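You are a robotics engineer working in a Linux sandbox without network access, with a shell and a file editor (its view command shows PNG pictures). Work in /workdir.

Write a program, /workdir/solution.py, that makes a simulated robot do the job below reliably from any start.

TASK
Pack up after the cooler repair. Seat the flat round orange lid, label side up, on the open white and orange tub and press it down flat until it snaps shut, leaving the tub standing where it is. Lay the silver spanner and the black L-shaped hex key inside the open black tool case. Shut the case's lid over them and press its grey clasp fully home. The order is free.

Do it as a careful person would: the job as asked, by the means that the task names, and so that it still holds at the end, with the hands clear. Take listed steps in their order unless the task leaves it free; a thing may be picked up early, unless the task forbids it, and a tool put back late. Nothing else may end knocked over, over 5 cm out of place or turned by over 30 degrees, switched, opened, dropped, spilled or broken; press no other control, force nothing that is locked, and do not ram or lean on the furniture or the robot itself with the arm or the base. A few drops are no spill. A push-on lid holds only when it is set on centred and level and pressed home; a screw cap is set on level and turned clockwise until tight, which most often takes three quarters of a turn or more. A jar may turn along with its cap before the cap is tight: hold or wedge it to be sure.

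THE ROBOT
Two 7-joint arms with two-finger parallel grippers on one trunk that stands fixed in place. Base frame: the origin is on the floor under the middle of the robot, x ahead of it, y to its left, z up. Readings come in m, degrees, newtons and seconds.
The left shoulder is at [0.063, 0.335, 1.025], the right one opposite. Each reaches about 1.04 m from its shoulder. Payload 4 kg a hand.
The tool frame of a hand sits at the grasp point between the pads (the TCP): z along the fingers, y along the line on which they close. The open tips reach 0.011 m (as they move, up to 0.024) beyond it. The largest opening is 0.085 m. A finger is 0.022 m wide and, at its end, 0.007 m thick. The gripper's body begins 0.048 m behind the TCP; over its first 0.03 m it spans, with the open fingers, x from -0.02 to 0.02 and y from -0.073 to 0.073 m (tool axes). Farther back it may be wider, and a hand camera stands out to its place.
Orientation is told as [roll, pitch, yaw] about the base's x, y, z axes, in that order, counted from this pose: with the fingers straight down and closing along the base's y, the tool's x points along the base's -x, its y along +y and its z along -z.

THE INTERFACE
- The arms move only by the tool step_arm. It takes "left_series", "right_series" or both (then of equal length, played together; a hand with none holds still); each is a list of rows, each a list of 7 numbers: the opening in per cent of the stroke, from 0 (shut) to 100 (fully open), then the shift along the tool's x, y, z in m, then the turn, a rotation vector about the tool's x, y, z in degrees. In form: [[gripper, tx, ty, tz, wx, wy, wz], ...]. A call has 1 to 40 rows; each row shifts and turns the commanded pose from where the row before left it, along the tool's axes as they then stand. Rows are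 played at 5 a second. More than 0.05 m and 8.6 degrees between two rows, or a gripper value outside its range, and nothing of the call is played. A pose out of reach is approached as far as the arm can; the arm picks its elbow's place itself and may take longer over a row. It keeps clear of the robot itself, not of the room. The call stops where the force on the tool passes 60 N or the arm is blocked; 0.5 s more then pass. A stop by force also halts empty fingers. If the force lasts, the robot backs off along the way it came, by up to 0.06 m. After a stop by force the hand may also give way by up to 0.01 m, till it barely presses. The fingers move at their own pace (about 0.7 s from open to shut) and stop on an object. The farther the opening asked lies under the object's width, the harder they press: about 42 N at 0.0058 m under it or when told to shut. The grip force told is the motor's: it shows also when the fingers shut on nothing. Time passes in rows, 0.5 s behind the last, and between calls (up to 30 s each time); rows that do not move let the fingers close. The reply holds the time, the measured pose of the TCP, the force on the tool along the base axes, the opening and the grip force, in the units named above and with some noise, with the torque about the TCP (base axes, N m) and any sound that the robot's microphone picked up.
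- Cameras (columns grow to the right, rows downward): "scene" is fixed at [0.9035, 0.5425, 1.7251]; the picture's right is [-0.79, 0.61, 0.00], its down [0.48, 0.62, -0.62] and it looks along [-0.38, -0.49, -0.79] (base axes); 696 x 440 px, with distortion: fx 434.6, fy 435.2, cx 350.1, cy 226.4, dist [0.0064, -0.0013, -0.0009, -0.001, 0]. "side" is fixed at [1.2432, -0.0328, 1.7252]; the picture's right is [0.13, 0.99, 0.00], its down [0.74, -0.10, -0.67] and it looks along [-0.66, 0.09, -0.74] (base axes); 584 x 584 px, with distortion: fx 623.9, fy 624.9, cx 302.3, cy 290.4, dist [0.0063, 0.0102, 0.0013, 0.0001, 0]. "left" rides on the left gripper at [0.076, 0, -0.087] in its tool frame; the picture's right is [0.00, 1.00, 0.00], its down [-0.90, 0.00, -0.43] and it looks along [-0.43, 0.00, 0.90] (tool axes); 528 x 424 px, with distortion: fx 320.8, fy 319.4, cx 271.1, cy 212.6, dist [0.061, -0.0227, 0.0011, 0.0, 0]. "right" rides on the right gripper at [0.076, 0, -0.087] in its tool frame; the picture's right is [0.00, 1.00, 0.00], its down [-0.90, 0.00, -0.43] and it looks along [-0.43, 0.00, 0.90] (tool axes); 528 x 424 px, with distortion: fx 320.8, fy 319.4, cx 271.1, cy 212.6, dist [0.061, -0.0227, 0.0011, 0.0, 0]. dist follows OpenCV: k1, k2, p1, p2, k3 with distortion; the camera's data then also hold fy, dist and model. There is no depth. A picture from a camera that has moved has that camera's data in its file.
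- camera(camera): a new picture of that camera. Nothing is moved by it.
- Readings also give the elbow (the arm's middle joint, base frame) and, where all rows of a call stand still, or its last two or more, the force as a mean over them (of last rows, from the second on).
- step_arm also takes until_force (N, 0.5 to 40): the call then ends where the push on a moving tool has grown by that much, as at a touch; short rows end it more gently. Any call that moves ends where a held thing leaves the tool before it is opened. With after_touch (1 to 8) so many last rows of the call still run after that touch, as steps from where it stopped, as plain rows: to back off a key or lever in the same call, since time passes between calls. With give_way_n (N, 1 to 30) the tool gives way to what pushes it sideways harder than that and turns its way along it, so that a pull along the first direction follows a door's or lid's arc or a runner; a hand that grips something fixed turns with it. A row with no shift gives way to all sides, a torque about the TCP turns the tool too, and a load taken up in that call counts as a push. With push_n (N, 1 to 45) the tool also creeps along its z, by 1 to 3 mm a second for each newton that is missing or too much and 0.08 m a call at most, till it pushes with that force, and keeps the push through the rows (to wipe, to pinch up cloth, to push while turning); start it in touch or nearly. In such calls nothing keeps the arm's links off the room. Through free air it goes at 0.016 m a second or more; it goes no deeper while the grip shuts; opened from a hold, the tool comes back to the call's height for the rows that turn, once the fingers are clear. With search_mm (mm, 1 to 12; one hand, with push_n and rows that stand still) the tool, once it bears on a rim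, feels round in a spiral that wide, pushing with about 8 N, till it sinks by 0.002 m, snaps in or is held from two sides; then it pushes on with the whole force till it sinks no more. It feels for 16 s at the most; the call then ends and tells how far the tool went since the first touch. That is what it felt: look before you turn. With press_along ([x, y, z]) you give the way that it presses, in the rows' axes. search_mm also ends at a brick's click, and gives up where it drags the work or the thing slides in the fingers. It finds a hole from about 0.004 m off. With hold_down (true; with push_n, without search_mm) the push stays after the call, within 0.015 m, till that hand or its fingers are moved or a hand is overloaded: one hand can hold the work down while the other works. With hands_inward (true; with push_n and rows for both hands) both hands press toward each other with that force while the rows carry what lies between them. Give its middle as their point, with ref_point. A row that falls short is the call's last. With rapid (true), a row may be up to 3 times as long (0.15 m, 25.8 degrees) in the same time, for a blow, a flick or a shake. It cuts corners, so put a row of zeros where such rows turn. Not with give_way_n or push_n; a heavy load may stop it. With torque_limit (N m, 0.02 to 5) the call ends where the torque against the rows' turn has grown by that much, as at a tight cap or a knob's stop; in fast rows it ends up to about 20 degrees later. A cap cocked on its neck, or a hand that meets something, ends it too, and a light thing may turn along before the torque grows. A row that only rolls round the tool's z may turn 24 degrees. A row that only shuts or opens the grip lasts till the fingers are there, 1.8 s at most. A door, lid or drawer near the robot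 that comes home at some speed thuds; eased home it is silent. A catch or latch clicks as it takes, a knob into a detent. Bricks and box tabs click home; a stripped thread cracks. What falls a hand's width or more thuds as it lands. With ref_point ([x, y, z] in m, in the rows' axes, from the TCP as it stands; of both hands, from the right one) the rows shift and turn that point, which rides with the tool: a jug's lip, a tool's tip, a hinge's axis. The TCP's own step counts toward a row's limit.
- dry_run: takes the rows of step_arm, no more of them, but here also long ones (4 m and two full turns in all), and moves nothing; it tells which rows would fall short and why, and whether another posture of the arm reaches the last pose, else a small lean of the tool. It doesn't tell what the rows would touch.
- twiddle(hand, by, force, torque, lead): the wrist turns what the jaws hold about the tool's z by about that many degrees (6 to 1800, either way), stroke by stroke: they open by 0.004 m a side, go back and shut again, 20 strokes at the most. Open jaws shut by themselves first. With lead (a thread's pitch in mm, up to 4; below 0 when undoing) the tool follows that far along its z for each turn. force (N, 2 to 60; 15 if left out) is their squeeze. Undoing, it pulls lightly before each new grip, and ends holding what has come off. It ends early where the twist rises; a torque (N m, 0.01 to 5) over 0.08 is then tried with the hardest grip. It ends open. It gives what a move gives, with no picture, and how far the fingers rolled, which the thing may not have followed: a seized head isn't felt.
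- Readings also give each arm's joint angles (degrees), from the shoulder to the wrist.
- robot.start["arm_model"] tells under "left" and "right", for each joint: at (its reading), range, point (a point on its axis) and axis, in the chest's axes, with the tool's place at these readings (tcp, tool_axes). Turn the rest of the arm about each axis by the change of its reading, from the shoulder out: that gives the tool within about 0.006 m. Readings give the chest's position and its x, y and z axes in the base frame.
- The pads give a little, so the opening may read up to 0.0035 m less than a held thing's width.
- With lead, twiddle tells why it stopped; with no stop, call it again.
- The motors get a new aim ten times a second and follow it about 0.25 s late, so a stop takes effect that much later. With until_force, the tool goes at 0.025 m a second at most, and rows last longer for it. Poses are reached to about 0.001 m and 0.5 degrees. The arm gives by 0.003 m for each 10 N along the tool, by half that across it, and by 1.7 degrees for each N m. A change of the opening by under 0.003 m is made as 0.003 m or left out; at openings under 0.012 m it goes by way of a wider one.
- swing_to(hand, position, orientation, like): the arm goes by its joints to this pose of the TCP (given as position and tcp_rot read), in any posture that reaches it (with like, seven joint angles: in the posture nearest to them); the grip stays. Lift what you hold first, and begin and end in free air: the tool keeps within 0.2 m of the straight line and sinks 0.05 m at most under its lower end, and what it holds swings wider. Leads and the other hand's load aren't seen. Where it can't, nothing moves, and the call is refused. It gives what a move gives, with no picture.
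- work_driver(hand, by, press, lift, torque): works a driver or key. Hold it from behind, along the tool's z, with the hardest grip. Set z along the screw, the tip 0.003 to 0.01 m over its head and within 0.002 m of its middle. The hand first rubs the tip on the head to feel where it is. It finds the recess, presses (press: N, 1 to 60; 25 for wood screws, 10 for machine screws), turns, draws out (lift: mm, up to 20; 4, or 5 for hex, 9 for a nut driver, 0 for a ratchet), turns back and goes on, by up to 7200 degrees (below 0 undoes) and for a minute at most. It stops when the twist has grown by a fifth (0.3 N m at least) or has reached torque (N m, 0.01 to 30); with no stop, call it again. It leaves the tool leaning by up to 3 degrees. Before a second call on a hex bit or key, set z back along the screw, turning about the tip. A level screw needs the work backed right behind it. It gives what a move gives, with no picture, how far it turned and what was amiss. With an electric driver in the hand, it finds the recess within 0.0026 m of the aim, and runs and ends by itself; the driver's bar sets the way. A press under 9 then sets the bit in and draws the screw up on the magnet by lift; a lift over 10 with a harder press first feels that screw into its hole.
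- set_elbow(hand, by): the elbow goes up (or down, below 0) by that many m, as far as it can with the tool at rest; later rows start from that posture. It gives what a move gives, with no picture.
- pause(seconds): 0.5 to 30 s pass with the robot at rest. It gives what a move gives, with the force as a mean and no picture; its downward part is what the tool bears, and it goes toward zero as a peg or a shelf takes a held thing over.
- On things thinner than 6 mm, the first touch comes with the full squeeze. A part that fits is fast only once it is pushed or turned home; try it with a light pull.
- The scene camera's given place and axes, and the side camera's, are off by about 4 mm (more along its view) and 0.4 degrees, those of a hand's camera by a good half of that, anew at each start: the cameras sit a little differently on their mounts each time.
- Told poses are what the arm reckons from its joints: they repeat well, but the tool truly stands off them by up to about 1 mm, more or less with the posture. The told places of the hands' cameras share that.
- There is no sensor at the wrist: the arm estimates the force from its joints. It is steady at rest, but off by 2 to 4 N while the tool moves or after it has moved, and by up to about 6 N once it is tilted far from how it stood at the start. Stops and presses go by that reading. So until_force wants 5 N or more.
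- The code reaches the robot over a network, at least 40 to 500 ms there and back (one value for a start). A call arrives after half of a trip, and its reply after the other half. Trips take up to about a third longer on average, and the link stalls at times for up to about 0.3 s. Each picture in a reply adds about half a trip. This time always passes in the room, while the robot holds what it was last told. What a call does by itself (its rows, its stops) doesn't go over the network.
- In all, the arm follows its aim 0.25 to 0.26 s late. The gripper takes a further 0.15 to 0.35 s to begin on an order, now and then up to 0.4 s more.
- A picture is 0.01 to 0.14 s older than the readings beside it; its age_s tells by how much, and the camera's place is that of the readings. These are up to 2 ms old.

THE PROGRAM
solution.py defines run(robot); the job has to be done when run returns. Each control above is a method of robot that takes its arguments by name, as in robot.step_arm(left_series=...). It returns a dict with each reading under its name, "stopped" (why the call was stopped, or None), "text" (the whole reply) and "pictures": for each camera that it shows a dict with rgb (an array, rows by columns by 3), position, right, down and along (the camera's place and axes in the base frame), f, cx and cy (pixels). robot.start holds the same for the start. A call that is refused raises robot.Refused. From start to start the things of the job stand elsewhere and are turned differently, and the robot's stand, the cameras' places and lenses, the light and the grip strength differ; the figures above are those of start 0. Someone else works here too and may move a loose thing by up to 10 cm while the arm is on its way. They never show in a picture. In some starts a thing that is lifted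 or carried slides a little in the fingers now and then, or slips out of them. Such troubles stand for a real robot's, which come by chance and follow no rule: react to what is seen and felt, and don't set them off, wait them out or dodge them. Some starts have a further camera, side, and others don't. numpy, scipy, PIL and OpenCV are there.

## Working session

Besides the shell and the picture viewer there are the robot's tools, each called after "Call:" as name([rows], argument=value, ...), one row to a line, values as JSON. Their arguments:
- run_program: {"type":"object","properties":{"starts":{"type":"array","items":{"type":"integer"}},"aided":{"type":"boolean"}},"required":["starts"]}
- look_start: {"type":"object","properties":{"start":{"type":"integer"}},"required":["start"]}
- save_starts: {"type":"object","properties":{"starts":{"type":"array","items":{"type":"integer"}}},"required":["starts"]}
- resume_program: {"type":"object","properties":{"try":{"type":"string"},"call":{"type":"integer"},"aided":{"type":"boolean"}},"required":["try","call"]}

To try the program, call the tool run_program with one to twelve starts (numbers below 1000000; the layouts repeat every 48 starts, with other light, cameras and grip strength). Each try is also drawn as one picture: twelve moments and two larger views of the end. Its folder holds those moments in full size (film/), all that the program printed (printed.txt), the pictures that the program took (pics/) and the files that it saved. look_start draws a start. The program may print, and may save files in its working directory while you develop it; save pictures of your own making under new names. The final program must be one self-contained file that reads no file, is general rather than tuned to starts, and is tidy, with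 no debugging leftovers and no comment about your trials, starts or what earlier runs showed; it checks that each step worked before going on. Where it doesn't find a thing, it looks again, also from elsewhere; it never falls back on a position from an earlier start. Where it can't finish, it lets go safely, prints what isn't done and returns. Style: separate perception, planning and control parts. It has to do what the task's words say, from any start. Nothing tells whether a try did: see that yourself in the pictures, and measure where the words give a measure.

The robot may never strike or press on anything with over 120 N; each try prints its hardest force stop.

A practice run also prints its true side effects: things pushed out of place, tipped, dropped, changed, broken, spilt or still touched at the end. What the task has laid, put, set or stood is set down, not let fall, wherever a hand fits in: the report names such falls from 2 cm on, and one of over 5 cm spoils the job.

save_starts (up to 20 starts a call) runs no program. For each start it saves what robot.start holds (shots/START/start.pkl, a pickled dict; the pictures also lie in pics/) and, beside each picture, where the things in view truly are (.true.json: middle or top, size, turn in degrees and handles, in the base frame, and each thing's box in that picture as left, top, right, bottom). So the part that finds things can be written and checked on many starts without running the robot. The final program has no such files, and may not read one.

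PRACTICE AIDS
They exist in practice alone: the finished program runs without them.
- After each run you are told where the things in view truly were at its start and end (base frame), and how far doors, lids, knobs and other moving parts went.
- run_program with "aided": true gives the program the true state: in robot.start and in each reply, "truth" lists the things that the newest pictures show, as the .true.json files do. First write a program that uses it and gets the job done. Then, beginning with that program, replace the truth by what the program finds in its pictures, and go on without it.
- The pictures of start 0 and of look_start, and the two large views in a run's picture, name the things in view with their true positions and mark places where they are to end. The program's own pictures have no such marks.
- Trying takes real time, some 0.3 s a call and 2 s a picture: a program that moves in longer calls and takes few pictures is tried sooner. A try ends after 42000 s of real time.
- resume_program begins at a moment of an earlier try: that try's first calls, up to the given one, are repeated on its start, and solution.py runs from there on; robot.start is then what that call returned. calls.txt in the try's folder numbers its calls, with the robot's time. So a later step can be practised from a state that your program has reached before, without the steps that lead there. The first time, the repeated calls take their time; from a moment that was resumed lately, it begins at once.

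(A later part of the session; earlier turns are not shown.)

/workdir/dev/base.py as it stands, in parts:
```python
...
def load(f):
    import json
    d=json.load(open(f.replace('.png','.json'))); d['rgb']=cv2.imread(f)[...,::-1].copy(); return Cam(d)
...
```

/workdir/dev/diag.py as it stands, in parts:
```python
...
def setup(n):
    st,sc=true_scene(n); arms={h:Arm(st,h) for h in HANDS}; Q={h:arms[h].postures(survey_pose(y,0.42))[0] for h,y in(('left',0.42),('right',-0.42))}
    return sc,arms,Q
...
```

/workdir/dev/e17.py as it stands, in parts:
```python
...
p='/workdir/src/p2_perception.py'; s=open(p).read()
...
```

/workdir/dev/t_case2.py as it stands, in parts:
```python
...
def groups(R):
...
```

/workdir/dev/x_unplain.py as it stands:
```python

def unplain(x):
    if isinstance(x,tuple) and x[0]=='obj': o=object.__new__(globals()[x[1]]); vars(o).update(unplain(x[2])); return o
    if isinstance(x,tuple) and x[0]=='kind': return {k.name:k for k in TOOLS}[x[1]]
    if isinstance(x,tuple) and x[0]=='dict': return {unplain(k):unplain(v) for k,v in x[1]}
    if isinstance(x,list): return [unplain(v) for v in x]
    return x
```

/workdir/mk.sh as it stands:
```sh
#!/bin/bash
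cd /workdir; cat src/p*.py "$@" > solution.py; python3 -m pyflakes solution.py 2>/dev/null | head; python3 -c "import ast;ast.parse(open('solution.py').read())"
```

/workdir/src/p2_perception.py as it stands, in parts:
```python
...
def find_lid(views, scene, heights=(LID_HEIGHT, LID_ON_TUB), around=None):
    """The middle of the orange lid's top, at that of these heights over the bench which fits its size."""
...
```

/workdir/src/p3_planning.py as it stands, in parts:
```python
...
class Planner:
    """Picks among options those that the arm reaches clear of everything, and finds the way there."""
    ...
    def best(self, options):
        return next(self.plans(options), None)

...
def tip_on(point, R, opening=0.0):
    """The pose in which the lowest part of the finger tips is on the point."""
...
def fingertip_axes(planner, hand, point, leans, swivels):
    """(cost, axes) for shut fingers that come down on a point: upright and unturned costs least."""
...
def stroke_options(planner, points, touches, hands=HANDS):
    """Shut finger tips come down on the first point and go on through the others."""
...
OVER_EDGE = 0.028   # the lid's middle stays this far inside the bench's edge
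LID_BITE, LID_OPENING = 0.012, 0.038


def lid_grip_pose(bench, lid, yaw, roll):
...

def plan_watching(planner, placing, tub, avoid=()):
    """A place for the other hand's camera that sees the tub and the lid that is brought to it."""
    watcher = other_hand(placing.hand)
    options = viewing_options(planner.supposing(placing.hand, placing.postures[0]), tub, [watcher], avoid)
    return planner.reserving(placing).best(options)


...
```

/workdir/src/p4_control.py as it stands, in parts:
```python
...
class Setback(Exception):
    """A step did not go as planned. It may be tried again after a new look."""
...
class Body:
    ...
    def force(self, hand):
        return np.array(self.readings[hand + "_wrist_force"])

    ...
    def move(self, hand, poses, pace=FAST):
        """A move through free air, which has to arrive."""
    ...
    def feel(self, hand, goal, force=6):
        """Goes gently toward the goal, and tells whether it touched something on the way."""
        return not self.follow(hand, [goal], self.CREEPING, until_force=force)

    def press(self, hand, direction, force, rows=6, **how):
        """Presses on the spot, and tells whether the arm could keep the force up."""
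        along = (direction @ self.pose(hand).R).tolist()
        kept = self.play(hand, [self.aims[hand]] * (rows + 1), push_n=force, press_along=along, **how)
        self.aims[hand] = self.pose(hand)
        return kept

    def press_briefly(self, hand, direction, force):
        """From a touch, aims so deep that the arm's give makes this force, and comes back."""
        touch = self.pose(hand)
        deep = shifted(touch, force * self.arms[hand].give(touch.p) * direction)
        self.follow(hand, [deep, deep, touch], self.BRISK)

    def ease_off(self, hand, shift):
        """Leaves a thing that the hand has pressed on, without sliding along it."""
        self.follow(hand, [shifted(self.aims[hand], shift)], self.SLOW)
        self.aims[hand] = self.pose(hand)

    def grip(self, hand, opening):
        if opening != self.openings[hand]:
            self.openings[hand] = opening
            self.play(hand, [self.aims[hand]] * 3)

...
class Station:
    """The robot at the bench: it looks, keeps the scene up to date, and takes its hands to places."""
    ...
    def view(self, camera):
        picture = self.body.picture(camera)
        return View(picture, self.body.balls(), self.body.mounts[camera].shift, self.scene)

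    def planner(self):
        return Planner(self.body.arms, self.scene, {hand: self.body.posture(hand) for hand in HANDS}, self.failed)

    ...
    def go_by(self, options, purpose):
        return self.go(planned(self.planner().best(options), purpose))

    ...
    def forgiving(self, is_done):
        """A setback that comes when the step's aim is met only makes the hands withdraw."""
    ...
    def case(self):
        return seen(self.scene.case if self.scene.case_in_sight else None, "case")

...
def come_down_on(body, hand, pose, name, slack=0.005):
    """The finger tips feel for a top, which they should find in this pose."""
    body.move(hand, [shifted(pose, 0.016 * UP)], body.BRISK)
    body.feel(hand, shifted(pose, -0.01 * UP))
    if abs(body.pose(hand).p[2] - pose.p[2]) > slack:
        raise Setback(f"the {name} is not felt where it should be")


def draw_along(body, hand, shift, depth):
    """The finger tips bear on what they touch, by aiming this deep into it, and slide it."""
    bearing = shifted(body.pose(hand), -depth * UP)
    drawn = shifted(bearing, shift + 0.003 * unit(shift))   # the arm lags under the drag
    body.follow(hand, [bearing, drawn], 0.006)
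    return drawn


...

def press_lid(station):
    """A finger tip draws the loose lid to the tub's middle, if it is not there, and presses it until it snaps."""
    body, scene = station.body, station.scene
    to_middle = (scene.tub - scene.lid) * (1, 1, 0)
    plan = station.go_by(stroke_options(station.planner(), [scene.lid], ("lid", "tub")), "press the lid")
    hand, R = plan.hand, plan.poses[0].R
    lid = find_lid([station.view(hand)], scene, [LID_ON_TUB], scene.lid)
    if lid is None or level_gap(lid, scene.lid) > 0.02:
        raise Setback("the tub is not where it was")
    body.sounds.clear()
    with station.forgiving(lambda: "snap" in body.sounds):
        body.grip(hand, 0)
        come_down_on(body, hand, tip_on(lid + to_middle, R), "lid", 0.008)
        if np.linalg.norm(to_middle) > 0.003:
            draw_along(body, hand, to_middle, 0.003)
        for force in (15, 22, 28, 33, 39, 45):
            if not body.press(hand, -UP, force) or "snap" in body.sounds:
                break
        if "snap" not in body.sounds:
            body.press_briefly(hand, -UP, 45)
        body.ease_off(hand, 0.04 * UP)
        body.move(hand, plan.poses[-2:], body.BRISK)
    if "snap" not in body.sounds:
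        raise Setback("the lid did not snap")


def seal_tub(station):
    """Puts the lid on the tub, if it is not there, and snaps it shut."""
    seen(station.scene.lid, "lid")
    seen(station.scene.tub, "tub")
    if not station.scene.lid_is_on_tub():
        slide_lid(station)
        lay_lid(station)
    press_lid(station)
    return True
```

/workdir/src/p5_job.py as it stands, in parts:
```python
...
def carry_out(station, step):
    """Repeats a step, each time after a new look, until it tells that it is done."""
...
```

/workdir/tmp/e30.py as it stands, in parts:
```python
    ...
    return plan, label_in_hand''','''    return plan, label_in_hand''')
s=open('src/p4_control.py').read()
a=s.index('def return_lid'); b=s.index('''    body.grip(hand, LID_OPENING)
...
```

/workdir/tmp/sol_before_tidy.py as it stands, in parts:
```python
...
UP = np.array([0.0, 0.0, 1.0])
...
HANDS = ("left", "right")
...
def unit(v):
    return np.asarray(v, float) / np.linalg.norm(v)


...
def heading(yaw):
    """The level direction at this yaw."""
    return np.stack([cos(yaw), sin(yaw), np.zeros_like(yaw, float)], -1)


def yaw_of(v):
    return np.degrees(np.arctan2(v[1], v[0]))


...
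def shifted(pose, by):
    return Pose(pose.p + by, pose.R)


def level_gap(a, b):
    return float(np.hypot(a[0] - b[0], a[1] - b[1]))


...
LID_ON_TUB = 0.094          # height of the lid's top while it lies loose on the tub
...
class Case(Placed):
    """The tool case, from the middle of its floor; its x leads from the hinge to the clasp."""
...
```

```bash
cd /workdir && f=runs/049_start32/trace.txt; n=$(grep -n "lower_lid<lay_lid" $f | head -1 | cut -d: -f1); sed -n "$n,\$p" $f | grep -v "find_case\|find_tub\|travel<go\|glance" | sed 's/<[a-z_<]*//; s/stopped in row//' | cut -c1-190 | head -90
```

```text
159 VIEW 44 left bring_lid 
      find_lid [0.601  0.2891 1.0488] 0.0s
160 381 move r [0.6469, 0.3107, 0.9993] F [-0.8, -0.2, -1.2] w 0.0092    | lid [[0.711 0.343 0.998] -90.0 1]
161 VIEW 45 left lower_lid  | lid [[0.711 0.342 0.999] -90.0 1]
      find_lid [0.7113 0.3427 1.0039] 0.0s
162 383 move r [0.6469, 0.3095, 0.9999] F [-0.2, -1.8, -0.8] w 0.0092    | lid [[0.711 0.341 0.999] -90.0 1]
163 384 move r [0.6491, 0.3101, 0.9999] F [0.0, -0.1, -0.6] w 0.0092    | lid [[0.713 0.342 0.999] -90.0 1]
164 386 feel r [0.6491, 0.3107, 0.9755] F [1.0, -0.8, -0.3] w 0.0092    | lid [[0.713 0.343 0.975] -90.0 1]
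165 VIEW 46 left lower_lid 
166 388 grip r [0.6489, 0.3105, 0.974] F [0.9, 0.1, -0.7] w 0.0384    | lid [[0.712 0.342 0.972] -90.0 6]
167 390 move r [0.617, 0.2955, 0.9746] F [0.5, -0.8, -1.0] w 0.0384   
168 392 grip r [0.6171, 0.2955, 0.9746] F [0.5, -0.7, -1.0] w 0.0   
169 393 move r [0.6238, 0.3008, 0.9662] F [0.2, -0.9, -0.7] w 0.0   
170 397 lay_lid r [0.6514, 0.3135, 0.9723] F [-0.1, -0.1, -0.1] w 0.0    | lid [[0.727 0.347 0.972] -90.0 5]
171 400 move r [0.5769, 0.2789, 1.0056] F [1.5, -0.7, -0.2] w 0.0   
172 VIEW 47 left lay_lid 
      find_lid [0.7278 0.3458 0.974 ] 0.0s
178 VIEW 48 left press_lid 
      find_lid [0.7276 0.3458 0.974 ] 0.0s
179 422 grip l [0.7095, 0.3448, 1.1182] F [2.0, 1.1, 2.3] w 0.0   
180 424 move l [0.731, 0.3478, 1.0163] F [0.4, 1.7, 0.3] w 0.0   
181 427 feel l [0.7308, 0.3482, 1.0024] F [0.9, 1.3, 1.3] w 0.0  8 (left hand): the force on the tool changed by as much  
182 428 draw_along l [0.7268, 0.3502, 1.0027] F [3.1, -2.3, 3.7] w 0.0   
183 430 press l [0.7265, 0.3504, 1.0023] F [0.9, -2.0, 14.8] w 0.0   
184 432 press l [0.7265, 0.3503, 1.0022] F [-1.1, -1.8, 21.9] w 0.0   
185 434 press l [0.7265, 0.3502, 1.0022] F [-3.0, -2.1, 27.4] w 0.0   
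186 436 press l [0.7265, 0.3501, 1.0022] F [-4.1, -3.2, 32.7] w 0.0   
187 438 press l [0.7266, 0.3499, 1.0022] F [-5.7, -3.2, 39.5] w 0.0   
188 440 press l [0.7266, 0.3497, 1.0022] F [-5.8, -2.3, 44.8] w 0.0    | lid [[0.728 0.347 0.972] -90.0 5]
189 441 press_briefly l [0.7274, 0.3497, 1.0028] F [-1.8, 0.4, 5.1] w 0.0  3 (left hand): the force on the tool passed its limit a  
190 443 ease_off l [0.7284, 0.3507, 1.0406] F [1.8, -0.3, -1.1] w 0.0    | lid [[0.728 0.346 0.972] -90.0 5]
191 445 move l [0.7132, 0.3454, 1.0977] F [1.2, -0.1, 0.3] w 0.0   
      SETBACK 0 the lid did not snap
192 447 ease_off l [0.7053, 0.3449, 1.1312] F [0.5, 1.3, -0.2] w 0.0   
193 448 move l [0.7096, 0.3448, 1.1181] F [0.4, 0.4, 0.6] w 0.0   
      find_lid [0.7286 0.3456 0.974 ] 0.2s
199 VIEW 51 left press_lid 
      find_lid [0.7278 0.3443 0.974 ] 0.0s
200 461 grip l [0.7087, 0.3422, 1.1185] F [-0.4, 1.0, 0.8] w 0.0   
201 463 move l [0.7297, 0.3426, 1.0182] F [0.4, 1.7, 2.4] w 0.0   
202 464 move l [0.7284, 0.3441, 1.0152] F [0.1, 1.1, 2.2] w 0.0   
203 466 feel l [0.7285, 0.3443, 1.0018] F [1.3, 0.8, 3.2] w 0.0  8 (left hand): the force on the tool changed by as much  
204 468 draw_along l [0.7251, 0.3457, 1.0017] F [5.0, -1.4, 4.0] w 0.0    | lid [[0.727 0.347 0.972] -90.0 5]
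205 470 press l [0.7241, 0.3461, 1.001] F [2.4, -1.6, 15.1] w 0.0   
206 472 press l [0.7242, 0.3462, 1.0008] F [-0.4, -2.0, 21.8] w 0.0    | lid [[0.728 0.347 0.972] -90.0 5]
207 474 press l [0.7241, 0.3461, 1.0007] F [1.1, -1.8, 27.4] w 0.0    | lid [[0.728 0.347 0.972] -91.0 5]
208 476 press l [0.7242, 0.3459, 1.0006] F [-0.4, -2.0, 33.0] w 0.0   
209 478 press l [0.7243, 0.3456, 1.0005] F [-2.8, -2.1, 38.5] w 0.0    | lid [[0.728 0.347 0.971] -91.0 5]
210 479 press l [0.7244, 0.3453, 1.0006] F [-4.6, -3.3, 45.3] w 0.0    | lid [[0.728 0.346 0.971] -91.0 5]
211 481 press_briefly l [0.7255, 0.3454, 1.0018] F [-2.0, 0.0, 7.3] w 0.0  3 (left hand): the force on the tool passed its limit a   | lid [[0.728 0.346 0.972] -91.0 5]
212 483 ease_off l [0.726, 0.346, 1.0385] F [0.1, 0.5, 0.0] w 0.0   
213 484 move l [0.712, 0.3427, 1.0975] F [2.9, 0.4, -0.3] w 0.0   
      SETBACK 1 the lid did not snap
214 486 ease_off l [0.7054, 0.3422, 1.1318] F [0.0, 0.9, -0.1] w 0.0   
215 487 move l [0.7079, 0.3422, 1.118] F [1.6, 1.1, 1.1] w 0.0   
      find_lid [0.7287 0.3448 0.974 ] 0.2s
221 VIEW 54 left press_lid 
      find_lid [0.7279 0.3455 0.974 ] 0.0s
222 501 grip l [0.7086, 0.3469, 1.1177] F [-0.4, 0.9, 0.0] w 0.0   
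223 503 move l [0.728, 0.3521, 1.0162] F [0.4, 2.4, 0.6] w 0.0   
224 505 feel l [0.7278, 0.3522, 1.0014] F [2.4, 0.7, 2.8] w 0.0  8 (left hand): the force on the tool changed by as much  
225 506 draw_along l [0.7236, 0.3551, 1.0013] F [3.0, -3.1, 4.7] w 0.0   
226 508 press l [0.7232, 0.3556, 1.0007] F [-0.3, -2.9, 14.4] w 0.0   
227 510 press l [0.7232, 0.3557, 1.0005] F [-2.2, -2.5, 22.2] w 0.0   
228 512 press l [0.7233, 0.3555, 1.0004] F [-3.3, -2.4, 27.9] w 0.0   
229 514 press l [0.7234, 0.3552, 1.0003] F [-4.7, -2.7, 32.6] w 0.0   
230 516 press l [0.7237, 0.3549, 1.0002] F [-7.3, -3.4, 39.4] w 0.0    | lid [[0.728 0.346 0.971] -91.0 5]
231 518 press l [0.7237, 0.3546, 1.0] F [-6.7, -4.3, 45.3] w 0.0    | lid [[0.729 0.345 0.971] -91.0 5]
232 519 press_briefly l [0.7245, 0.3547, 1.0012] F [-3.5, -0.1, 6.7] w 0.0  3 (left hand): the force on the tool passed its limit a   | lid [[0.729 0.345 0.972] -91.0 5]
233 521 ease_off l [0.7251, 0.3555, 1.0376] F [1.2, 0.6, -1.0] w 0.0   
234 523 move l [0.7124, 0.3478, 1.0984] F [0.4, 0.3, 1.6] w 0.0   
      SETBACK 2 the lid did not snap
      find_lid [0.7296 0.3442 0.974 ] 0.2s
240 VIEW 57 left press_lid 
      find_lid [0.7296 0.3434 0.974 ] 0.0s
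241 538 grip l [0.6916, 0.3655, 1.1119] F [1.5, 0.6, -0.3] w 0.0   
242 540 move l [0.7267, 0.3459, 1.016] F [0.5, 0.4, 1.7] w 0.0   
243 542 feel l [0.726, 0.346, 1.003] F [0.7, 0.2, 3.5] w 0.0  8 (left hand): the force on the tool changed by as much  
244 544 draw_along l [0.7214, 0.3501, 1.0034] F [3.4, -1.0, 6.4] w 0.0    | lid [[0.728 0.346 0.972] -91.0 5]
245 546 press l [0.721, 0.3506, 1.0029] F [0.4, -1.0, 14.5] w 0.0   
246 548 press l [0.7208, 0.3505, 1.0029] F [-2.6, -1.5, 22.5] w 0.0   
247 549 press l [0.7209, 0.3503, 1.0027] F [-4.3, -1.5, 28.1] w 0.0   
248 551 press l [0.7209, 0.3501, 1.0026] F [-3.4, -0.8, 32.8] w 0.0   
249 553 press l [0.7211, 0.3498, 1.0025] F [-5.5, -2.0, 39.4] w 0.0    | lid [[0.728 0.346 0.971] -91.0 5]
250 555 press l [0.7212, 0.3495, 1.0025] F [-7.3, -2.1, 44.9] w 0.0    | lid [[0.729 0.345 0.971] -91.0 5]
251 556 press_briefly l [0.7221, 0.3498, 1.0032] F [-2.4, 0.0, 5.2] w 0.0  3 (left hand): the force on the tool passed its limit a   | lid [[0.729 0.345 0.972] -91.0 5]
252 558 ease_off l [0.7231, 0.351, 1.0401] F [-1.1, 1.7, 1.3] w 0.0   
253 560 move l [0.698, 0.3614, 1.0937] F [1.0, 0.2, 1.0] w 0.0   
      SETBACK 3 the lid did not snap
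      find_lid [0.729  0.3444 0.974 ] 0.2s
```

```bash
cd /workdir && f=runs/049_start48/trace.txt; n=$(grep -n "lower_lid<lay_lid" $f | head -1 | cut -d: -f1); sed -n "$n,\$p" $f | grep -v "find_case\|travel<go\|glance" | sed 's/<[a-z_<]*//; s/stopped in row//' | cut -c1-190 | tail -52
```

```text
133 VIEW 38 right bring_lid 
      find_lid [0.779  0.3303 1.0492] 0.0s
      find_tub [0.8917 0.2532 0.969 ] 0.1s
134 307 move l [0.8199, 0.3001, 0.9998] F [3.9, -1.5, 3.3] w 0.0092    | lid [[0.88 0.263 0.999] -90.0 2]
135 VIEW 39 right lower_lid  | lid [[0.88 0.264 0.999] -90.0 2]
      find_lid [0.8798 0.2624 1.0049] 0.0s
136 308 move l [0.8189, 0.2996, 0.9998] F [3.8, -1.5, 1.1] w 0.0092    | lid [[0.879 0.263 0.999] -90.0 2]
137 311 feel l [0.819, 0.3, 0.9755] F [3.5, -2.0, 4.7] w 0.0092    | lid [[0.879 0.263 0.975] -90.0 2]
138 VIEW 40 right lower_lid 
139 313 grip l [0.8189, 0.3, 0.9747] F [3.4, -3.1, 3.5] w 0.0381    | lid [[0.878 0.264 0.972] -90.0 7]
140 314 move l [0.7908, 0.3203, 0.9751] F [5.4, -1.4, 1.3] w 0.0384   
141 316 grip l [0.791, 0.3202, 0.9752] F [5.4, -1.2, 1.2] w 0.0   
142 317 move l [0.7982, 0.319, 0.9664] F [3.1, -2.1, 2.3] w 0.0   
143 321 lay_lid l [0.8236, 0.301, 0.9732] F [2.7, -0.5, 1.6] w 0.0    | lid [[0.892 0.256 0.972] -91.0 4]
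144 325 move l [0.7564, 0.3478, 1.007] F [4.6, -2.3, 4.3] w 0.0   
145 326 move l [0.7589, 0.3467, 1.006] F [4.0, -2.6, 1.8] w 0.0   
146 VIEW 41 right lay_lid 
      find_lid [0.8925 0.2551 0.974 ] 0.1s
152 VIEW 42 left press_lid 
      find_lid [0.8928 0.256  0.974 ] 0.0s
153 347 grip l [0.8163, 0.2636, 1.094] F [2.2, -0.7, 1.2] w 0.0   
154 349 move l [0.8865, 0.2553, 1.0149] F [1.4, 1.1, 2.1] w 0.0   
155 352 feel l [0.8862, 0.2551, 1.0021] F [1.7, 0.1, 2.9] w 0.0  8 (left hand): the force on the tool changed by as much  
156 353 press l [0.8862, 0.2552, 1.0016] F [-1.4, -0.3, 13.4] w 0.0   
157 355 press l [0.886, 0.2555, 1.0012] F [-3.3, 0.9, 20.7] w 0.0   
158 357 press l [0.8858, 0.2556, 1.001] F [-7.2, 1.4, 27.4] w 0.0   
159 359 press l [0.886, 0.2556, 1.0017] F [0.9, -0.7, 3.9] w 0.0  6 (left hand): the arm was blocked; the commanded pose   
160 362 press_briefly l [0.8874, 0.2553, 1.0014] F [-0.1, -1.2, 3.8] w 0.0    | eaner tub [[0.894 0.254 0.925] 29.0 0] | lid [[0.894 0.255 0.971] -90.0 3]
161 364 ease_off l [0.8862, 0.2555, 1.0402] F [1.9, -0.1, 0.8] w 0.0    | lid [[0.894 0.255 0.969] -90.0 0]
162 366 move l [0.8278, 0.2622, 1.0788] F [1.8, -1.2, 1.2] w 0.0   
      SETBACK 0 the lid did not snap
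      find_lid [0.8943 0.255  0.974 ] 0.2s
169 VIEW 45 left press_lid 
      find_lid [0.8933 0.2571 0.974 ] 0.0s
170 382 grip l [0.8157, 0.2707, 1.0957] F [1.9, 0.9, 1.4] w 0.0   
171 384 move l [0.8886, 0.2649, 1.0183] F [2.2, -1.0, 0.5] w 0.0   
172 385 move l [0.8888, 0.2623, 1.0168] F [2.4, 0.3, 1.1] w 0.0   
173 388 feel l [0.8892, 0.2612, 0.9986] F [1.5, 0.9, 3.4] w 0.0  9 (left hand): the force on the tool changed by as much   | lid [[0.894 0.254 0.969] -90.0 0]
174 390 press l [0.8891, 0.2619, 0.9966] F [-2.9, 0.0, 14.2] w 0.0    | lid [[0.894 0.255 0.969] -90.0 0]
175 392 press l [0.8888, 0.2619, 0.9962] F [-4.1, -0.2, 21.3] w 0.0    | lid [[0.894 0.254 0.969] -90.0 0]
176 393 press l [0.8886, 0.2619, 0.9959] F [-7.4, 0.3, 27.3] w 0.0   
177 396 press l [0.8886, 0.262, 0.9963] F [-0.5, 0.6, 5.2] w 0.0  6 (left hand): the arm was blocked (hand on something o ['heard: snap']  | lid [[0.894 0.254 0.968] -90.0 0]
178 398 ease_off l [0.8892, 0.262, 1.0343] F [3.4, -0.3, 1.1] w 0.0   
179 400 move l [0.8278, 0.2677, 1.0787] F [1.8, -0.4, 1.3] w 0.0   
```

```bash
cd /workdir && cat > dev/t_seat.py <<'EOF'
import sys,glob,re,numpy as np
for d in sorted(glob.glob('/workdir/runs/0[3-9]*_start*')):
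    if int(d.split('/')[-1][:3])<int(sys.argv[1]): continue
    try: T=open(d+'/trace.txt').read().splitlines()
    except OSError: continue
    lid=tub=None; out=None; ft=None;fl=None; shown=False
    for l in T:
        m=re.search(r'\| lid \[\[(\S+) (\S+) (\S+)\] \S+ (\S+)\]',l); 
        if m: lid=np.array(m.groups(),float)
        m=re.search(r'eaner tub \[\[(\S+) (\S+) ',l)
        if m: tub=np.array(m.groups(),float)
        m=re.search(r'find_tub \[(\S+) +(\S+) ',l)
        if m and not out: ft=np.array(m.groups(),float)
        m=re.search(r'find_lid \[(\S+) +(\S+) ',l)
        if m and out and fl is None: fl=np.array(m.groups(),float)
        if re.match(r'\d+ \d+ lay_lid<',l): out=f'{d[14:]:12} true off {((lid[:2]-tub)*1000).round()} tilt {lid[3]:.0f} tub err {((ft-tub)*1000).round()}'; fl=None
        if out and not shown and 'draw_along<press_lid' in l: out+=f' drawn->{lid[3]:.0f}'
        if out and not shown and re.match(r'\d+ \d+ press<press_lid',l):
            z=float(re.search(r' (\S+)\] F',l).group(1)); print(out,'seen off',((fl-ft)*1000).round(),'z',z,'tilt',lid[3]); shown=True
EOF
python3 dev/t_seat.py 36; f=runs/049_start32/trace.txt; grep -n -B16 "snap'" $f | sed 's/<[a-z_<]*//; s/stopped in row//' | cut -c1-190; grep -n "press_lid\|camera" runs/049_start32/calls.txt | head -3; sed -n '215,235p' runs/049_start32/calls.txt | cut -c1-120
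```

```text
036_start11  true off [1. 0.] tilt 1 tub err [0. 0.] seen off [1. 1.] z 0.9976 tilt 0.0
036_start12  true off [0. 0.] tilt 0 tub err [ 0. -2.] seen off [-1.  2.] z 0.9994 tilt 0.0
036_start13  true off [0. 0.] tilt 0 tub err [1. 1.] seen off [-1. -1.] z 0.9977 tilt 0.0
036_start4   true off [0. 0.] tilt 0 tub err [-0.  2.] seen off [-1. -0.] z 0.999 tilt 0.0
036_start6   true off [0. 0.] tilt 0 tub err [ 3. -0.] seen off [-1. -1.] z 0.9974 tilt 0.0
036_start9   true off [1. 0.] tilt 1 tub err [ 0. -2.] seen off [2. 1.] z 0.9969 tilt 0.0
040_start14  true off [0. 0.] tilt 0 tub err [-0.  2.] seen off [-0. -0.] z 0.9994 tilt 0.0
040_start15  true off [0. 0.] tilt 3 tub err [ 1. -1.] seen off [-1. -1.] z 0.9977 tilt 0.0
040_start16  true off [0. 1.] tilt 4 tub err [-0.  2.] seen off [0. 0.] z 0.9981 tilt 0.0
040_start17  true off [0. 0.] tilt 0 tub err [-3.  1.] seen off [-1. -2.] z 0.9972 tilt 0.0
040_start18  true off [0. 0.] tilt 0 tub err [-1. -0.] seen off [ 0. -3.] z 0.9978 tilt 0.0
040_start20  true off [0. 0.] tilt 0 tub err [-3.  3.] seen off [ 0. -3.] z 0.997 tilt 0.0
040_start21  true off [0. 0.] tilt 0 tub err [1. 2.] seen off [-1. -2.] z 0.9989 tilt 0.0
040_start6   true off [0. 0.] tilt 0 tub err [3. 0.] seen off [-1. -1.] z 0.9976 tilt 0.0
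041_start15  true off [ 0. -1.] tilt 3 tub err [1. 1.] seen off [-1. -2.] z 0.9976 tilt 0.0
042_start18  true off [0. 0.] tilt 1 tub err [-0. -1.] seen off [-1. -1.] z 0.9978 tilt 0.0
042_start22  true off [0. 0.] tilt 0 tub err [1. 2.] seen off [-1. -2.] z 0.9989 tilt 0.0
042_start23  true off [0. 0.] tilt 0 tub err [ 1. -1.] seen off [0. 0.] z 0.9975 tilt 0.0
042_start24  true off [0. 0.] tilt 0 tub err [1. 1.] seen off [-1. -1.] z 1.0 tilt 0.0
042_start26  true off [0. 0.] tilt 0 tub err [-0.  1.] seen off [-1. -0.] z 0.9991 tilt 0.0
042_start34  true off [0. 0.] tilt 0 tub err [2. 0.] seen off [-1. -1.] z 0.9998 tilt 0.0
043_start25  true off [0. 0.] tilt 1 tub err [2. 2.] seen off [-1. -1.] z 0.9973 tilt 0.0
043_start27  true off [0. 0.] tilt 0 tub err [ 1. -3.] seen off [-0.  1.] z 0.9995 tilt 0.0
043_start28  true off [1. 0.] tilt 0 tub err [3. 1.] seen off [0. 1.] z 1.0001 tilt 0.0
043_start30  true off [0. 0.] tilt 0 tub err [-1. -1.] seen off [-1. -1.] z 0.9991 tilt 0.0
043_start31  true off [-2. -2.] tilt 5 tub err [-2. -2.] drawn->4 seen off [-3. -2.] z 0.9992 tilt 0.0
043_start32  true off [0. 0.] tilt 0 tub err [ 0. -2.] seen off [0. 0.] z 0.999 tilt 0.0
043_start33  true off [0. 0.] tilt 0 tub err [1. 1.] seen off [0. 0.] z 0.9983 tilt 0.0
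043_start35  true off [0. 0.] tilt 0 tub err [-0.  2.] seen off [ 0. -1.] z 0.9985 tilt 0.0
047_start29  true off [0. 1.] tilt 3 tub err [-1.  2.] seen off [-1.  1.] z 1.0005 tilt 4.0
048_start29  true off [0. 0.] tilt 0 tub err [-1.  1.] seen off [-1. -2.] z 0.9981 tilt 0.0
048_start34  true off [1. 0.] tilt 0 tub err [2. 0.] seen off [-1. -1.] z 0.9996 tilt 0.0
049_start32  true off [ 3. -3.] tilt 5 tub err [ 0. -2.] drawn->5 seen off [ 3. -2.] z 1.0023 tilt 5.0
049_start48  true off [1. 1.] tilt 4 tub err [ 1. -2.] seen off [1. 2.] z 1.0016 tilt 4.0
049_start49  true off [0. 0.] tilt 0 tub err [-1.  2.] seen off [-1. -1.] z 0.9987 tilt 0.0
049_start50  true off [0. 0.] tilt 2 tub err [2. 0.] seen off [1. 1.] z 0.9974 tilt 0.0
049_start51  true off [0. 0.] tilt 0 tub err [-1. -1.] seen off [-1.  0.] z 0.999 tilt 0.0
049_start52  true off [ 0. -1.] tilt 0 tub err [2. 0.] seen off [-1. -1.] z 0.9985 tilt 0.0
049_start53  true off [0. 0.] tilt 0 tub err [1. 0.] seen off [-0.  0.] z 0.9991 tilt 0.0
049_start54  true off [0. 0.] tilt 0 tub err [-1.  1.] seen off [-0.  0.] z 0.9977 tilt 0.0
049_start55  true off [0. 1.] tilt 0 tub err [-0.  3.] seen off [ 0. -1.] z 0.9992 tilt 0.0
653-514 1063 move l [0.694, 0.362, 1.1115] F [-0.4, 0.1, 1.3] w 0.0   
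654-515 1066 grip l [0.6942, 0.3614, 1.1111] F [-0.5, 0.3, 1.2] w 0.0852   
655-516 1069 move l [0.4395, 0.3596, 1.3496] F [0.9, 0.6, 0.4] w 0.0852   
656-517 VIEW 97 left glance 
657-518 VIEW 98 right glance 
658-      find_case [0.7727 0.0941] -4.3 0 0.9s
659-      find_lid [0.7326 0.348  0.974 ] 0.2s
660-519 1075 move l [0.7125, 0.3387, 1.1183] F [2.3, 2.3, 1.7] w 0.0852   
661-520 VIEW 99 left press_lid 
662-      find_lid [0.7318 0.3463 0.974 ] 0.0s
663-521 1077 grip l [0.713, 0.3388, 1.1172] F [2.2, -0.8, 0.0] w 0.0   
664-522 1079 move l [0.7252, 0.3501, 1.015] F [1.5, 2.2, 2.0] w 0.0   
665-523 1081 feel l [0.7256, 0.3496, 1.0009] F [1.3, 0.5, 1.2] w 0.0  9 (left hand): the force on the tool changed by as much  
666-524 1083 draw_along l [0.7156, 0.3503, 0.9984] F [2.0, -0.4, 3.0] w 0.0    | eaner tub [[0.73 0.352 0.925] 0.0 0] | lid [[0.73 0.352 0.969] -85.0 0]
667-525 1085 press l [0.7152, 0.3498, 0.9975] F [0.5, 0.9, 14.1] w 0.0    | lid [[0.73 0.351 0.969] -85.0 0]
668-526 1087 press l [0.7155, 0.3499, 0.997] F [-2.3, 1.0, 21.7] w 0.0    | lid [[0.731 0.351 0.969] -85.0 1]
669:527 1088 press l [0.715, 0.3501, 0.9958] F [-3.6, 1.4, 28.4] w 0.0  ['heard: snap']  | lid [[0.73 0.352 0.968] -85.0 0]
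3:3 15.2 s camera
4:4 15.6 s camera
8:8 19.5 s camera
215 416.1 s dry_run
216 416.3 s dry_run
217 420.0 s step_arm
218 420.3 s camera
219 422.4 s step_arm
220 424.3 s step_arm
221 426.7 s step_arm
222 428.1 s step_arm
223 430.0 s step_arm
224 432.0 s step_arm
225 433.9 s step_arm
226 435.9 s step_arm
227 437.9 s step_arm
228 439.8 s step_arm
229 441.0 s step_arm
230 442.9 s step_arm
231 444.7 s step_arm
232 446.6 s step_arm
233 447.6 s step_arm
234 447.8 s dry_run
235 448.1 s dry_run
```

```bash
cd /workdir && cat > dev/mkscene.py <<'EOF'
import sys,pickle,base64
sc,Q=pickle.load(open(f'/workdir/runs/{sys.argv[1]}/scenes.pkl','rb'))[int(sys.argv[2])]
open('/workdir/tmp/x_scene.py','w').write(f'\nimport base64 as _b64\n_SC={base64.b64encode(pickle.dumps(sc))!r}\n')
EOF
python3 dev/mkscene.py 049_start32 0; cat > dev/x_cock.py <<'EOF'


def run(robot):
    np.set_printoptions(linewidth=200,precision=4,suppress=True)
    robot.start.setdefault('pictures',{})
    station=Station(robot); body=station.body; scene=station.scene=unplain(_pickle.loads(_b64.b64decode(_SC)))
    hand='left'; R=body.pose(hand).R; lid=np.array([0.7276,0.3458,0.974]); body.grip(hand,0)
    def touch(p,first=False):
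        pose=tip_on(p,R); body.move(hand,[shifted(pose,0.014*UP)],body.BRISK); body.feel(hand,shifted(pose,-0.01*UP))
        h=body.pose(hand).p[2]-pose.p[2]; t=_T.get('lid',[0])[0]; return h,t
    def up(): body.move(hand,[shifted(body.aims[hand],0.012*UP)],body.BRISK)
    print('centre',touch(lid)); up()
    for k in range(3):
        ways=heading(np.arange(0,360,60)); H=[]
        for w in ways:
            h,t=touch(lid+0.035*w); H.append(h); print(w,round(h*1000,1),t); up()
        g=np.array(H)@ways/3; print('slope',g*1000,yaw_of(g))
        if np.linalg.norm(g)<0.001: break
        w=unit(g); print(touch(lid+0.038*w)); draw_along(body,hand,0.005*w,0.003); print('drawn',_T['lid'][0],body.force(hand)); up()
        print('centre',touch(lid)); up()
EOF
./mk.sh dev/trace.py tmp/x_scene.py dev/x_unplain.py dev/x_cock.py
```

```text
(no output)
```

Call:
resume_program(try="049_start32", call=218, aided=true)

```text
start 32: the program ran to its end; ended at 496 s after 47 calls; force stops 0; side effects: none; picture: runs/050_start32/film.png
truly, at the start (base frame, m): hand cleaner tub middle [0.724, 0.35, 0.925], turned 0.0 degrees; spanner middle [0.485, -0.149, 0.883], turned -19.0 degrees; tool case top [0.768, 0.097, 0.884], turned -3.0 degrees; hex key middle [0.685, -0.182, 0.882], turned -40.0 degrees; tool case lid middle [0.663, 0.103, 1.01], turned to 91.5 degrees (shut 0.0, open 105.0); tool case clasp middle [0.886, 0.09, 0.889], turned to 75.0 degrees (shut 0.0, open 75.0); lid middle [0.52, 0.32, 0.885], turned -90.0 degrees
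truly, at the end (base frame, m): hand cleaner tub middle [0.724, 0.35, 0.925], turned 0.0 degrees; spanner middle [0.738, 0.119, 0.887], turned -64.0 degrees; tool case top [0.769, 0.097, 0.884], turned -5.0 degrees; hex key middle [0.8, 0.154, 0.886], turned -57.0 degrees; tool case lid middle [0.77, 0.096, 0.91], turned to -0.0 degrees (shut 0.0, open 105.0); tool case clasp middle [0.879, 0.088, 0.905], turned to 0.0 degrees (shut 0.0, open 75.0); lid middle [0.724, 0.35, 0.969], turned -91.0 degrees; stoneware bowl middle [0.93, 0.41, 0.903], turned -90.0 degrees; tool case middle [0.771, 0.078, 0.893], turned -5.0 degrees; plain end carrying handle middle [0.951, 0.003, 0.942], turned to -0.0 degrees (shut 0.0, open 168.0)
truly, parts that move: tool case lid turns from 0 (shut) to 105 (open) degrees: 91.5 at the start, -0 to 91.7 on the way, -0 at the end; tool case clasp turns from 0 (shut) to 75 (open) degrees: 75 at the start, -0 to 75 on the way, 0 at the end; cooler latch turns from 0 (shut) to 90 (open) degrees: -0 at the start, -0 to -0 on the way, -0 at the end; plain end carrying handle turns from 0 (shut) to 168 (open) degrees: -0 at the start, -0 to -0 on the way, -0 at the end; cooler lid turns from 0 (shut) to 100 (open) degrees: -0 at the start, -0 to -0 on the way, -0 at the end
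centre (np.float64(0.0019062417585058444), [[0.727, 0.347, 0.972], -90.0, 5])
[1. 0. 0.] 0.1 [[0.727, 0.347, 0.972], -90.0, 5]
[0.5   0.866 0.   ] 2.8 [[0.727, 0.347, 0.972], -90.0, 5]
[-0.5    0.866  0.   ] 4.0 [[0.727, 0.347, 0.974], -90.0, 0]
[-1.  0.  0.] 4.1 [[0.727, 0.347, 0.972], -90.0, 4]
[-0.5   -0.866  0.   ] 1.3 [[0.727, 0.347, 0.972], -90.0, 5]
[ 0.5   -0.866  0.   ] -0.7 [[0.727, 0.347, 0.972], -90.0, 5]
slope [-1.8667  1.7898  0.    ] 136.20452767921697
(np.float64(0.004006241758505835), [[0.727, 0.347, 0.974], -90.0, 0])
drawn [[0.724, 0.35, 0.969], -90.0, 0] [0.5 1.6 0.3]
centre (np.float64(-0.0004937582414941133), [[0.724, 0.35, 0.969], -90.0, 0])
[1. 0. 0.] -0.5 [[0.724, 0.35, 0.969], -90.0, 0]
[0.5   0.866 0.   ] -0.7 [[0.724, 0.35, 0.97], -90.0, 1]
[-0.5    0.866  0.   ] -0.6 [[0.724, 0.35, 0.969], -90.0, 0]
[-1.  0.  0.] -0.5 [[0.724, 0.35, 0.969], -90.0, 0]
[-0.5   -0.866  0.   ] -0.6 [[0.724, 0.35, 0.969], -90.0, 0]
[ 0.5   -0.866  0.   ] -0.5 [[0.724, 0.35, 0.97], -91.0, 1]
slope [ 0.     -0.0577  0.    ] -89.9999999999816
```

```bash
cd /workdir && cat > tmp/e34.py <<'EOF'
from dev.ed import sub
s=open('src/p4_control.py').read()
a=s.index('def press_lid'); b=s.index('def seal_tub')
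open('src/p4_control.py','w').write(s[:a]+'''def feel_lid_slope(body, hand, R, middle):
    """Feels round the lid's middle; gives the direction in which it rises, times the height that it gains."""
    heights = []
    for way in LID_PROBES:
        come_down_on(body, hand, tip_on(middle + way, R), "lid", 0.009)
        heights.append(body.pose(hand).p[2])
        body.ease_off(hand, 0.014 * UP)
    return np.mean([2 * height * unit(way) for height, way in zip(heights, LID_PROBES)], axis=0)


def seat_lid(body, hand, R, lid, middle):
    """Draws the loose lid until it drops level into its seat.

    Off the middle, its skirt rests on the rim, and the side to which it has to go stands higher.
    A finger tip on that side rocks it level, so that it slides without catching.
    """
    for _ in range(5):
        slope = feel_lid_slope(body, hand, R, middle)
        if np.linalg.norm(slope) < 0.0008:
            return
        come_down_on(body, hand, tip_on(lid + 0.035 * unit(slope), R), "lid", 0.009)
        draw_along(body, hand, max(level_gap(lid, middle), 0.005) * unit(slope), 0.003)
        body.ease_off(hand, 0.016 * UP)
        lid = middle
    raise Setback("the lid does not lie level on the tub")


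def press_lid(station):
    """A finger tip seats the loose lid, and presses on its middle until it snaps."""
    body, scene = station.body, station.scene
    plan = station.go_by(lid_press_options(station.planner(), scene.lid), "press the lid")
    hand, R = plan.hand, plan.poses[0].R
    lid = find_lid([station.view(hand)], scene, [LID_ON_TUB], scene.lid)
    if lid is None or level_gap(lid, scene.lid) > 0.02:
        raise Setback("the tub is not where it was")
    middle = lid + (scene.tub - scene.lid) * (1, 1, 0)
    body.sounds.clear()
    with station.forgiving(lambda: "snap" in body.sounds):
        body.grip(hand, 0)
        seat_lid(body, hand, R, lid, middle)
        come_down_on(body, hand, tip_on(middle, R), "lid", 0.008)
        for force in (15, 22, 28, 33, 39, 45):
            kept = body.press(hand, -UP, force)
            if not kept or "snap" in body.sounds:
                break
        if not kept and "snap" not in body.sounds:
            body.press_briefly(hand, -UP, 45)
        body.ease_off(hand, 0.04 * UP)
        body.move(hand, plan.poses[-2:], body.BRISK)
    if "snap" not in body.sounds:
        raise Setback("the lid did not snap")


'''+s[b:])
sub('p3','''def plan_watching(''','''def lid_press_options(planner, lid):
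    return stroke_options(planner, [lid, *(lid + 1.4 * LID_PROBES), lid], ("lid", "tub"))


def plan_watching(''')
sub('p3','''LID_BITE, LID_OPENING = 0.012, 0.038
''','''LID_BITE, LID_OPENING = 0.012, 0.038
LID_PROBES = 0.03 * heading(np.arange(45, 360, 90))     # where its height is felt, from its middle
''')
EOF
PYTHONPATH=. python3 tmp/e34.py; ./mk.sh dev/trace.py; cat > tmp/d8.py <<'EOF'
exec(open('/workdir/dev/diag.py').read())
out=[]
for n in range(36):
    sc,arms,Q=setup(n); sc.case=Case(*sc.case.origin[:2],sc.case.yaw,0); sc.lid=sc.tub+0.005*UP; P=Planner(arms,sc,Q)
    r=[]
    for o in (stroke_options(P,[sc.lid],("lid","tub")),lid_press_options(P,sc.lid)):
        p=P.best(o); r.append(p and f'{p.hand[0]}{np.degrees(np.arccos(-p.poses[0].R[2,2])):.0f}')
    out.append(f'{n}:{sc.tub[0]:.2f} {r[0]}/{r[1]}')
print('; '.join(out))
EOF
python3 tmp/d8.py; grep -n "" runs/049_start48/calls.txt | sed -n '205,221p' | cut -c1-100
```

```text
0:0.89 l38/l38; 1:0.67 l12/l12; 2:0.62 l0/l0; 3:0.75 l22/l22; 4:0.81 l22/l31; 5:0.70 l12/l12; 6:0.58 l0/l0; 7:0.67 l12/l12; 8:0.56 l0/l0; 9:0.64 l0/l0; 10:0.62 l0/l0; 11:0.61 l0/l0; 12:0.81 l31/l31; 13:0.62 l0/l0; 14:0.71 l12/l12; 15:0.61 l0/l0; 16:0.62 l0/l0; 17:0.50 l0/l0; 18:0.62 l0/l0; 19:0.72 l12/l12; 20:0.55 l0/l0; 21:0.65 l12/l12; 22:0.65 l12/l12; 23:0.54 l0/l0; 24:0.67 l12/l12; 25:0.60 l0/l0; 26:0.88 l38/None; 27:0.75 l22/l22; 28:0.80 l31/l31; 29:0.51 l0/l0; 30:0.69 l12/l12; 31:0.66 l12/l12; 32:0.72 l12/l12; 33:0.72 l12/l12; 34:0.79 l22/l31; 35:0.65 l12/l12
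205:205 375.1 s dry_run
206:206 378.7 s step_arm
207:207 378.9 s camera
208:208 382.2 s step_arm
209:209 384.2 s step_arm
210:210 385.1 s step_arm
211:211 387.8 s step_arm
212:212 389.7 s step_arm
213:213 391.5 s step_arm
214:214 393.4 s step_arm
215:215 395.8 s step_arm
216:216 397.6 s step_arm
217:217 399.5 s step_arm
218:218 399.7 s dry_run
219:219 399.9 s dry_run
220:220 401.9 s step_arm
221:221 405.4 s step_arm
```

```bash
cd /workdir && cat > tmp/e35.py <<'EOF'
from dev.ed import sub
sub('p3','''def stroke_options(planner, points, touches, hands=HANDS):''','''def stroke_options(planner, points, touches, leans=(0, 12, 22, 31, 38)):''')
sub('p3','''    for hand in hands:
        for cost, R in fingertip_axes(planner, hand, points[0], (0, 12, 22, 31, 38), (0, -30, 30)):''','''    for hand in HANDS:
        for cost, R in fingertip_axes(planner, hand, points[0], leans, (0, -30, 30)):''')
sub('p3','''    return stroke_options(planner, [lid, *(lid + 1.4 * LID_PROBES), lid], ("lid", "tub"))''','''    points = [lid, *(lid + 1.4 * LID_PROBES), lid]
    return stroke_options(planner, points, ("lid", "tub"), (0, 12, 22, 31, 38, 45, 52, 60))''')
EOF
PYTHONPATH=. python3 tmp/e35.py; grep -n "stroke_options(" src/*.py | cut -c1-170; sed -i 's/for n in range(36):/for n,dx in itertools.product((0,26,12,28),(0,0.04,0.08)):/; s/sc.lid=sc.tub+0.005/sc.tub=sc.tub+[dx,0,0]; sc.lid=sc.tub+0.005/' tmp/d8.py; python3 tmp/d8.py; python3 dev/mkscene.py 049_start48 0; cat > dev/x_brief.py <<'EOF'


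def run(robot):
    np.set_printoptions(linewidth=200,precision=4,suppress=True)
    robot.start.setdefault('pictures',{})
    station=Station(robot); body=station.body; body.openings['left']=0; hand='left'
    for f in (20,25,30,35,40,45):
        body.press_briefly(hand,-UP,f); print(f,body.sounds,body.readings['stopped'],body.pose(hand).p,body.force(hand))
        if body.sounds: break
EOF
./mk.sh dev/trace.py dev/x_brief.py
```

```text
src/p3_planning.py:403:def stroke_options(planner, points, touches, leans=(0, 12, 22, 31, 38)):
src/p3_planning.py:610:        for option in stroke_options(planner, [borne - 0.03 * way, borne + 0.05 * way], ("case",)):
src/p3_planning.py:627:        for option in stroke_options(planner, [point, point + shifts[i]], ("bench",)):
src/p3_planning.py:859:    return stroke_options(planner, points, ("lid", "tub"), (0, 12, 22, 31, 38, 45, 52, 60))
src/p4_control.py:630:    plan = station.go_by(stroke_options(station.planner(), [scene.lid, goal], ("lid", "bench")), "slide the lid")
0:0.89 l38/l38; 0:0.93 l38/l45; 0:0.97 None/l52; 26:0.88 l38/l45; 26:0.92 None/l52; 26:0.96 None/l60; 12:0.81 l31/l31; 12:0.85 l38/l38; 12:0.89 l38/l45; 28:0.80 l31/l31; 28:0.84 l31/l38; 28:0.88 l38/l45
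```

Call:
resume_program(try="049_start48", call=211, aided=true)

```text
start 48: the program ran to its end; ended at 393 s after 3 calls; force stops 0; side effects: none; picture: runs/051_start48/film.png
truly, at the start (base frame, m): hand cleaner tub middle [0.891, 0.255, 0.925], turned 29.0 degrees; spanner middle [0.73, -0.285, 0.883], turned 25.0 degrees; tool case top [0.646, 0.104, 0.884], turned -73.0 degrees; hex key middle [0.575, -0.242, 0.882], turned -22.0 degrees; tool case lid middle [0.615, 0.206, 1.01], turned to 92.1 degrees (shut 0.0, open 105.0); tool case clasp middle [0.68, -0.009, 0.889], turned to 75.0 degrees (shut 0.0, open 75.0); lid middle [0.57, 0.32, 0.885], turned -90.0 degrees
truly, at the end (base frame, m): hand cleaner tub middle [0.895, 0.254, 0.925], turned 29.0 degrees; spanner middle [0.657, 0.08, 0.887], turned 24.0 degrees; tool case top [0.648, 0.11, 0.884], turned -75.0 degrees; hex key middle [0.62, 0.13, 0.886], turned 21.0 degrees; tool case lid middle [0.648, 0.11, 0.91], turned to -0.0 degrees (shut 0.0, open 105.0); tool case clasp middle [0.677, 0.004, 0.905], turned to 0.0 degrees (shut 0.0, open 75.0); lid middle [0.895, 0.254, 0.968], turned -90.0 degrees; stoneware bowl middle [0.98, 0.41, 0.903], turned -90.0 degrees; plain end carrying handle middle [1.001, 0.003, 0.942], turned to -0.0 degrees (shut 0.0, open 168.0); tool case middle [0.632, 0.103, 0.893], turned -75.0 degrees
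truly, parts that move: tool case lid turns from 0 (shut) to 105 (open) degrees: 92.1 at the start, -0 to 104.5 on the way, -0 at the end; tool case clasp turns from 0 (shut) to 75 (open) degrees: 75 at the start, -0 to 75 on the way, 0 at the end; cooler latch turns from 0 (shut) to 90 (open) degrees: -0 at the start, -0 to -0 on the way, -0 at the end; cooler lid turns from 0 (shut) to 100 (open) degrees: -0 at the start, -0 to -0 on the way, -0 at the end; plain end carrying handle turns from 0 (shut) to 168 (open) degrees: -0 at the start, -0 to -0 on the way, -0 at the end
20 [] None [0.8888 0.2618 0.9984] [ 2.8 -0.9  3.1]
25 [] None [0.8886 0.2621 0.9985] [ 4.1 -0.5  3.6]
30 ['snap'] None [0.8882 0.263  0.9972] [ 2.5 -1.1  1.9]
```

```bash
cd /workdir && python3 - <<'EOF'
from dev.ed import sub
sub('p4','''        for force in (15, 22, 28, 33, 39, 45):
            kept = body.press(hand, -UP, force)
            if not kept or "snap" in body.sounds:
                break
        if not kept and "snap" not in body.sounds:
            body.press_briefly(hand, -UP, 45)
        body.ease_off(hand, 0.04 * UP)
''','''        press_until_snap(body, hand)
        body.ease_off(hand, 0.04 * UP)
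''')
sub('p4','''def press_lid(station):''','''def press_until_snap(body, hand):
    """Presses down ever harder; with short pushes, where the arm is too far out to keep the force up."""
    steady = True
    for force in (15, 22, 28, 33, 39, 45):
        steady = steady and body.press(hand, -UP, force)
        if not steady and "snap" not in body.sounds:
            body.press_briefly(hand, -UP, 1.1 * force)
        if "snap" in body.sounds:
            return


def press_lid(station):''')
EOF
cat > dev/x_seal.py <<'EOF'


def run(robot):
    robot.start.setdefault('pictures',{})
    station=Station(robot); body=station.body; scene=station.scene=unplain(_pickle.loads(_b64.b64decode(_SC)))
    print('->',carry_out(station,seal_tub))
EOF
./mk.sh dev/trace.py tmp/x_scene.py dev/x_unplain.py dev/x_seal.py; awk '$2>338 && $2<350' runs/049_start48/calls.txt
```

```text
182 340.8 s swing_to
183 341.1 s dry_run
184 341.3 s dry_run
185 344.9 s step_arm
186 345.1 s camera
187 347.3 s step_arm
188 349.1 s step_arm
```

Call:
resume_program(try="049_start48", call=182, aided=true)

```text
start 48: the program ran to its end; ended at 436 s after 60 calls; force stops 0; side effects: none; picture: runs/052_start48/film.png
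truly, at the start (base frame, m): hand cleaner tub middle [0.891, 0.255, 0.925], turned 29.0 degrees; spanner middle [0.73, -0.285, 0.883], turned 25.0 degrees; tool case top [0.646, 0.104, 0.884], turned -73.0 degrees; hex key middle [0.575, -0.242, 0.882], turned -22.0 degrees; tool case lid middle [0.615, 0.206, 1.01], turned to 92.1 degrees (shut 0.0, open 105.0); tool case clasp middle [0.68, -0.009, 0.889], turned to 75.0 degrees (shut 0.0, open 75.0); lid middle [0.57, 0.32, 0.885], turned -90.0 degrees
truly, at the end (base frame, m): hand cleaner tub middle [0.892, 0.255, 0.925], turned 29.0 degrees; spanner middle [0.657, 0.08, 0.887], turned 24.0 degrees; tool case top [0.648, 0.11, 0.884], turned -75.0 degrees; hex key middle [0.62, 0.13, 0.886], turned 21.0 degrees; tool case lid middle [0.648, 0.11, 0.91], turned to -0.0 degrees (shut 0.0, open 105.0); tool case clasp middle [0.677, 0.004, 0.905], turned to 0.0 degrees (shut 0.0, open 75.0); lid middle [0.892, 0.255, 0.968], turned -92.0 degrees; stoneware bowl middle [0.98, 0.41, 0.903], turned -90.0 degrees; tool case middle [0.632, 0.103, 0.893], turned -75.0 degrees; plain end carrying handle middle [1.001, 0.003, 0.942], turned to -0.0 degrees (shut 0.0, open 168.0)
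truly, parts that move: tool case lid turns from 0 (shut) to 105 (open) degrees: 92.1 at the start, -0 to 104.5 on the way, -0 at the end; tool case clasp turns from 0 (shut) to 75 (open) degrees: 75 at the start, -0 to 75 on the way, 0 at the end; cooler latch turns from 0 (shut) to 90 (open) degrees: -0 at the start, -0 to -0 on the way, -0 at the end; cooler lid turns from 0 (shut) to 100 (open) degrees: -0 at the start, -0 to -0 on the way, -0 at the end; plain end carrying handle turns from 0 (shut) to 168 (open) degrees: -0 at the start, -0 to -0 on the way, -0 at the end
-> True
```

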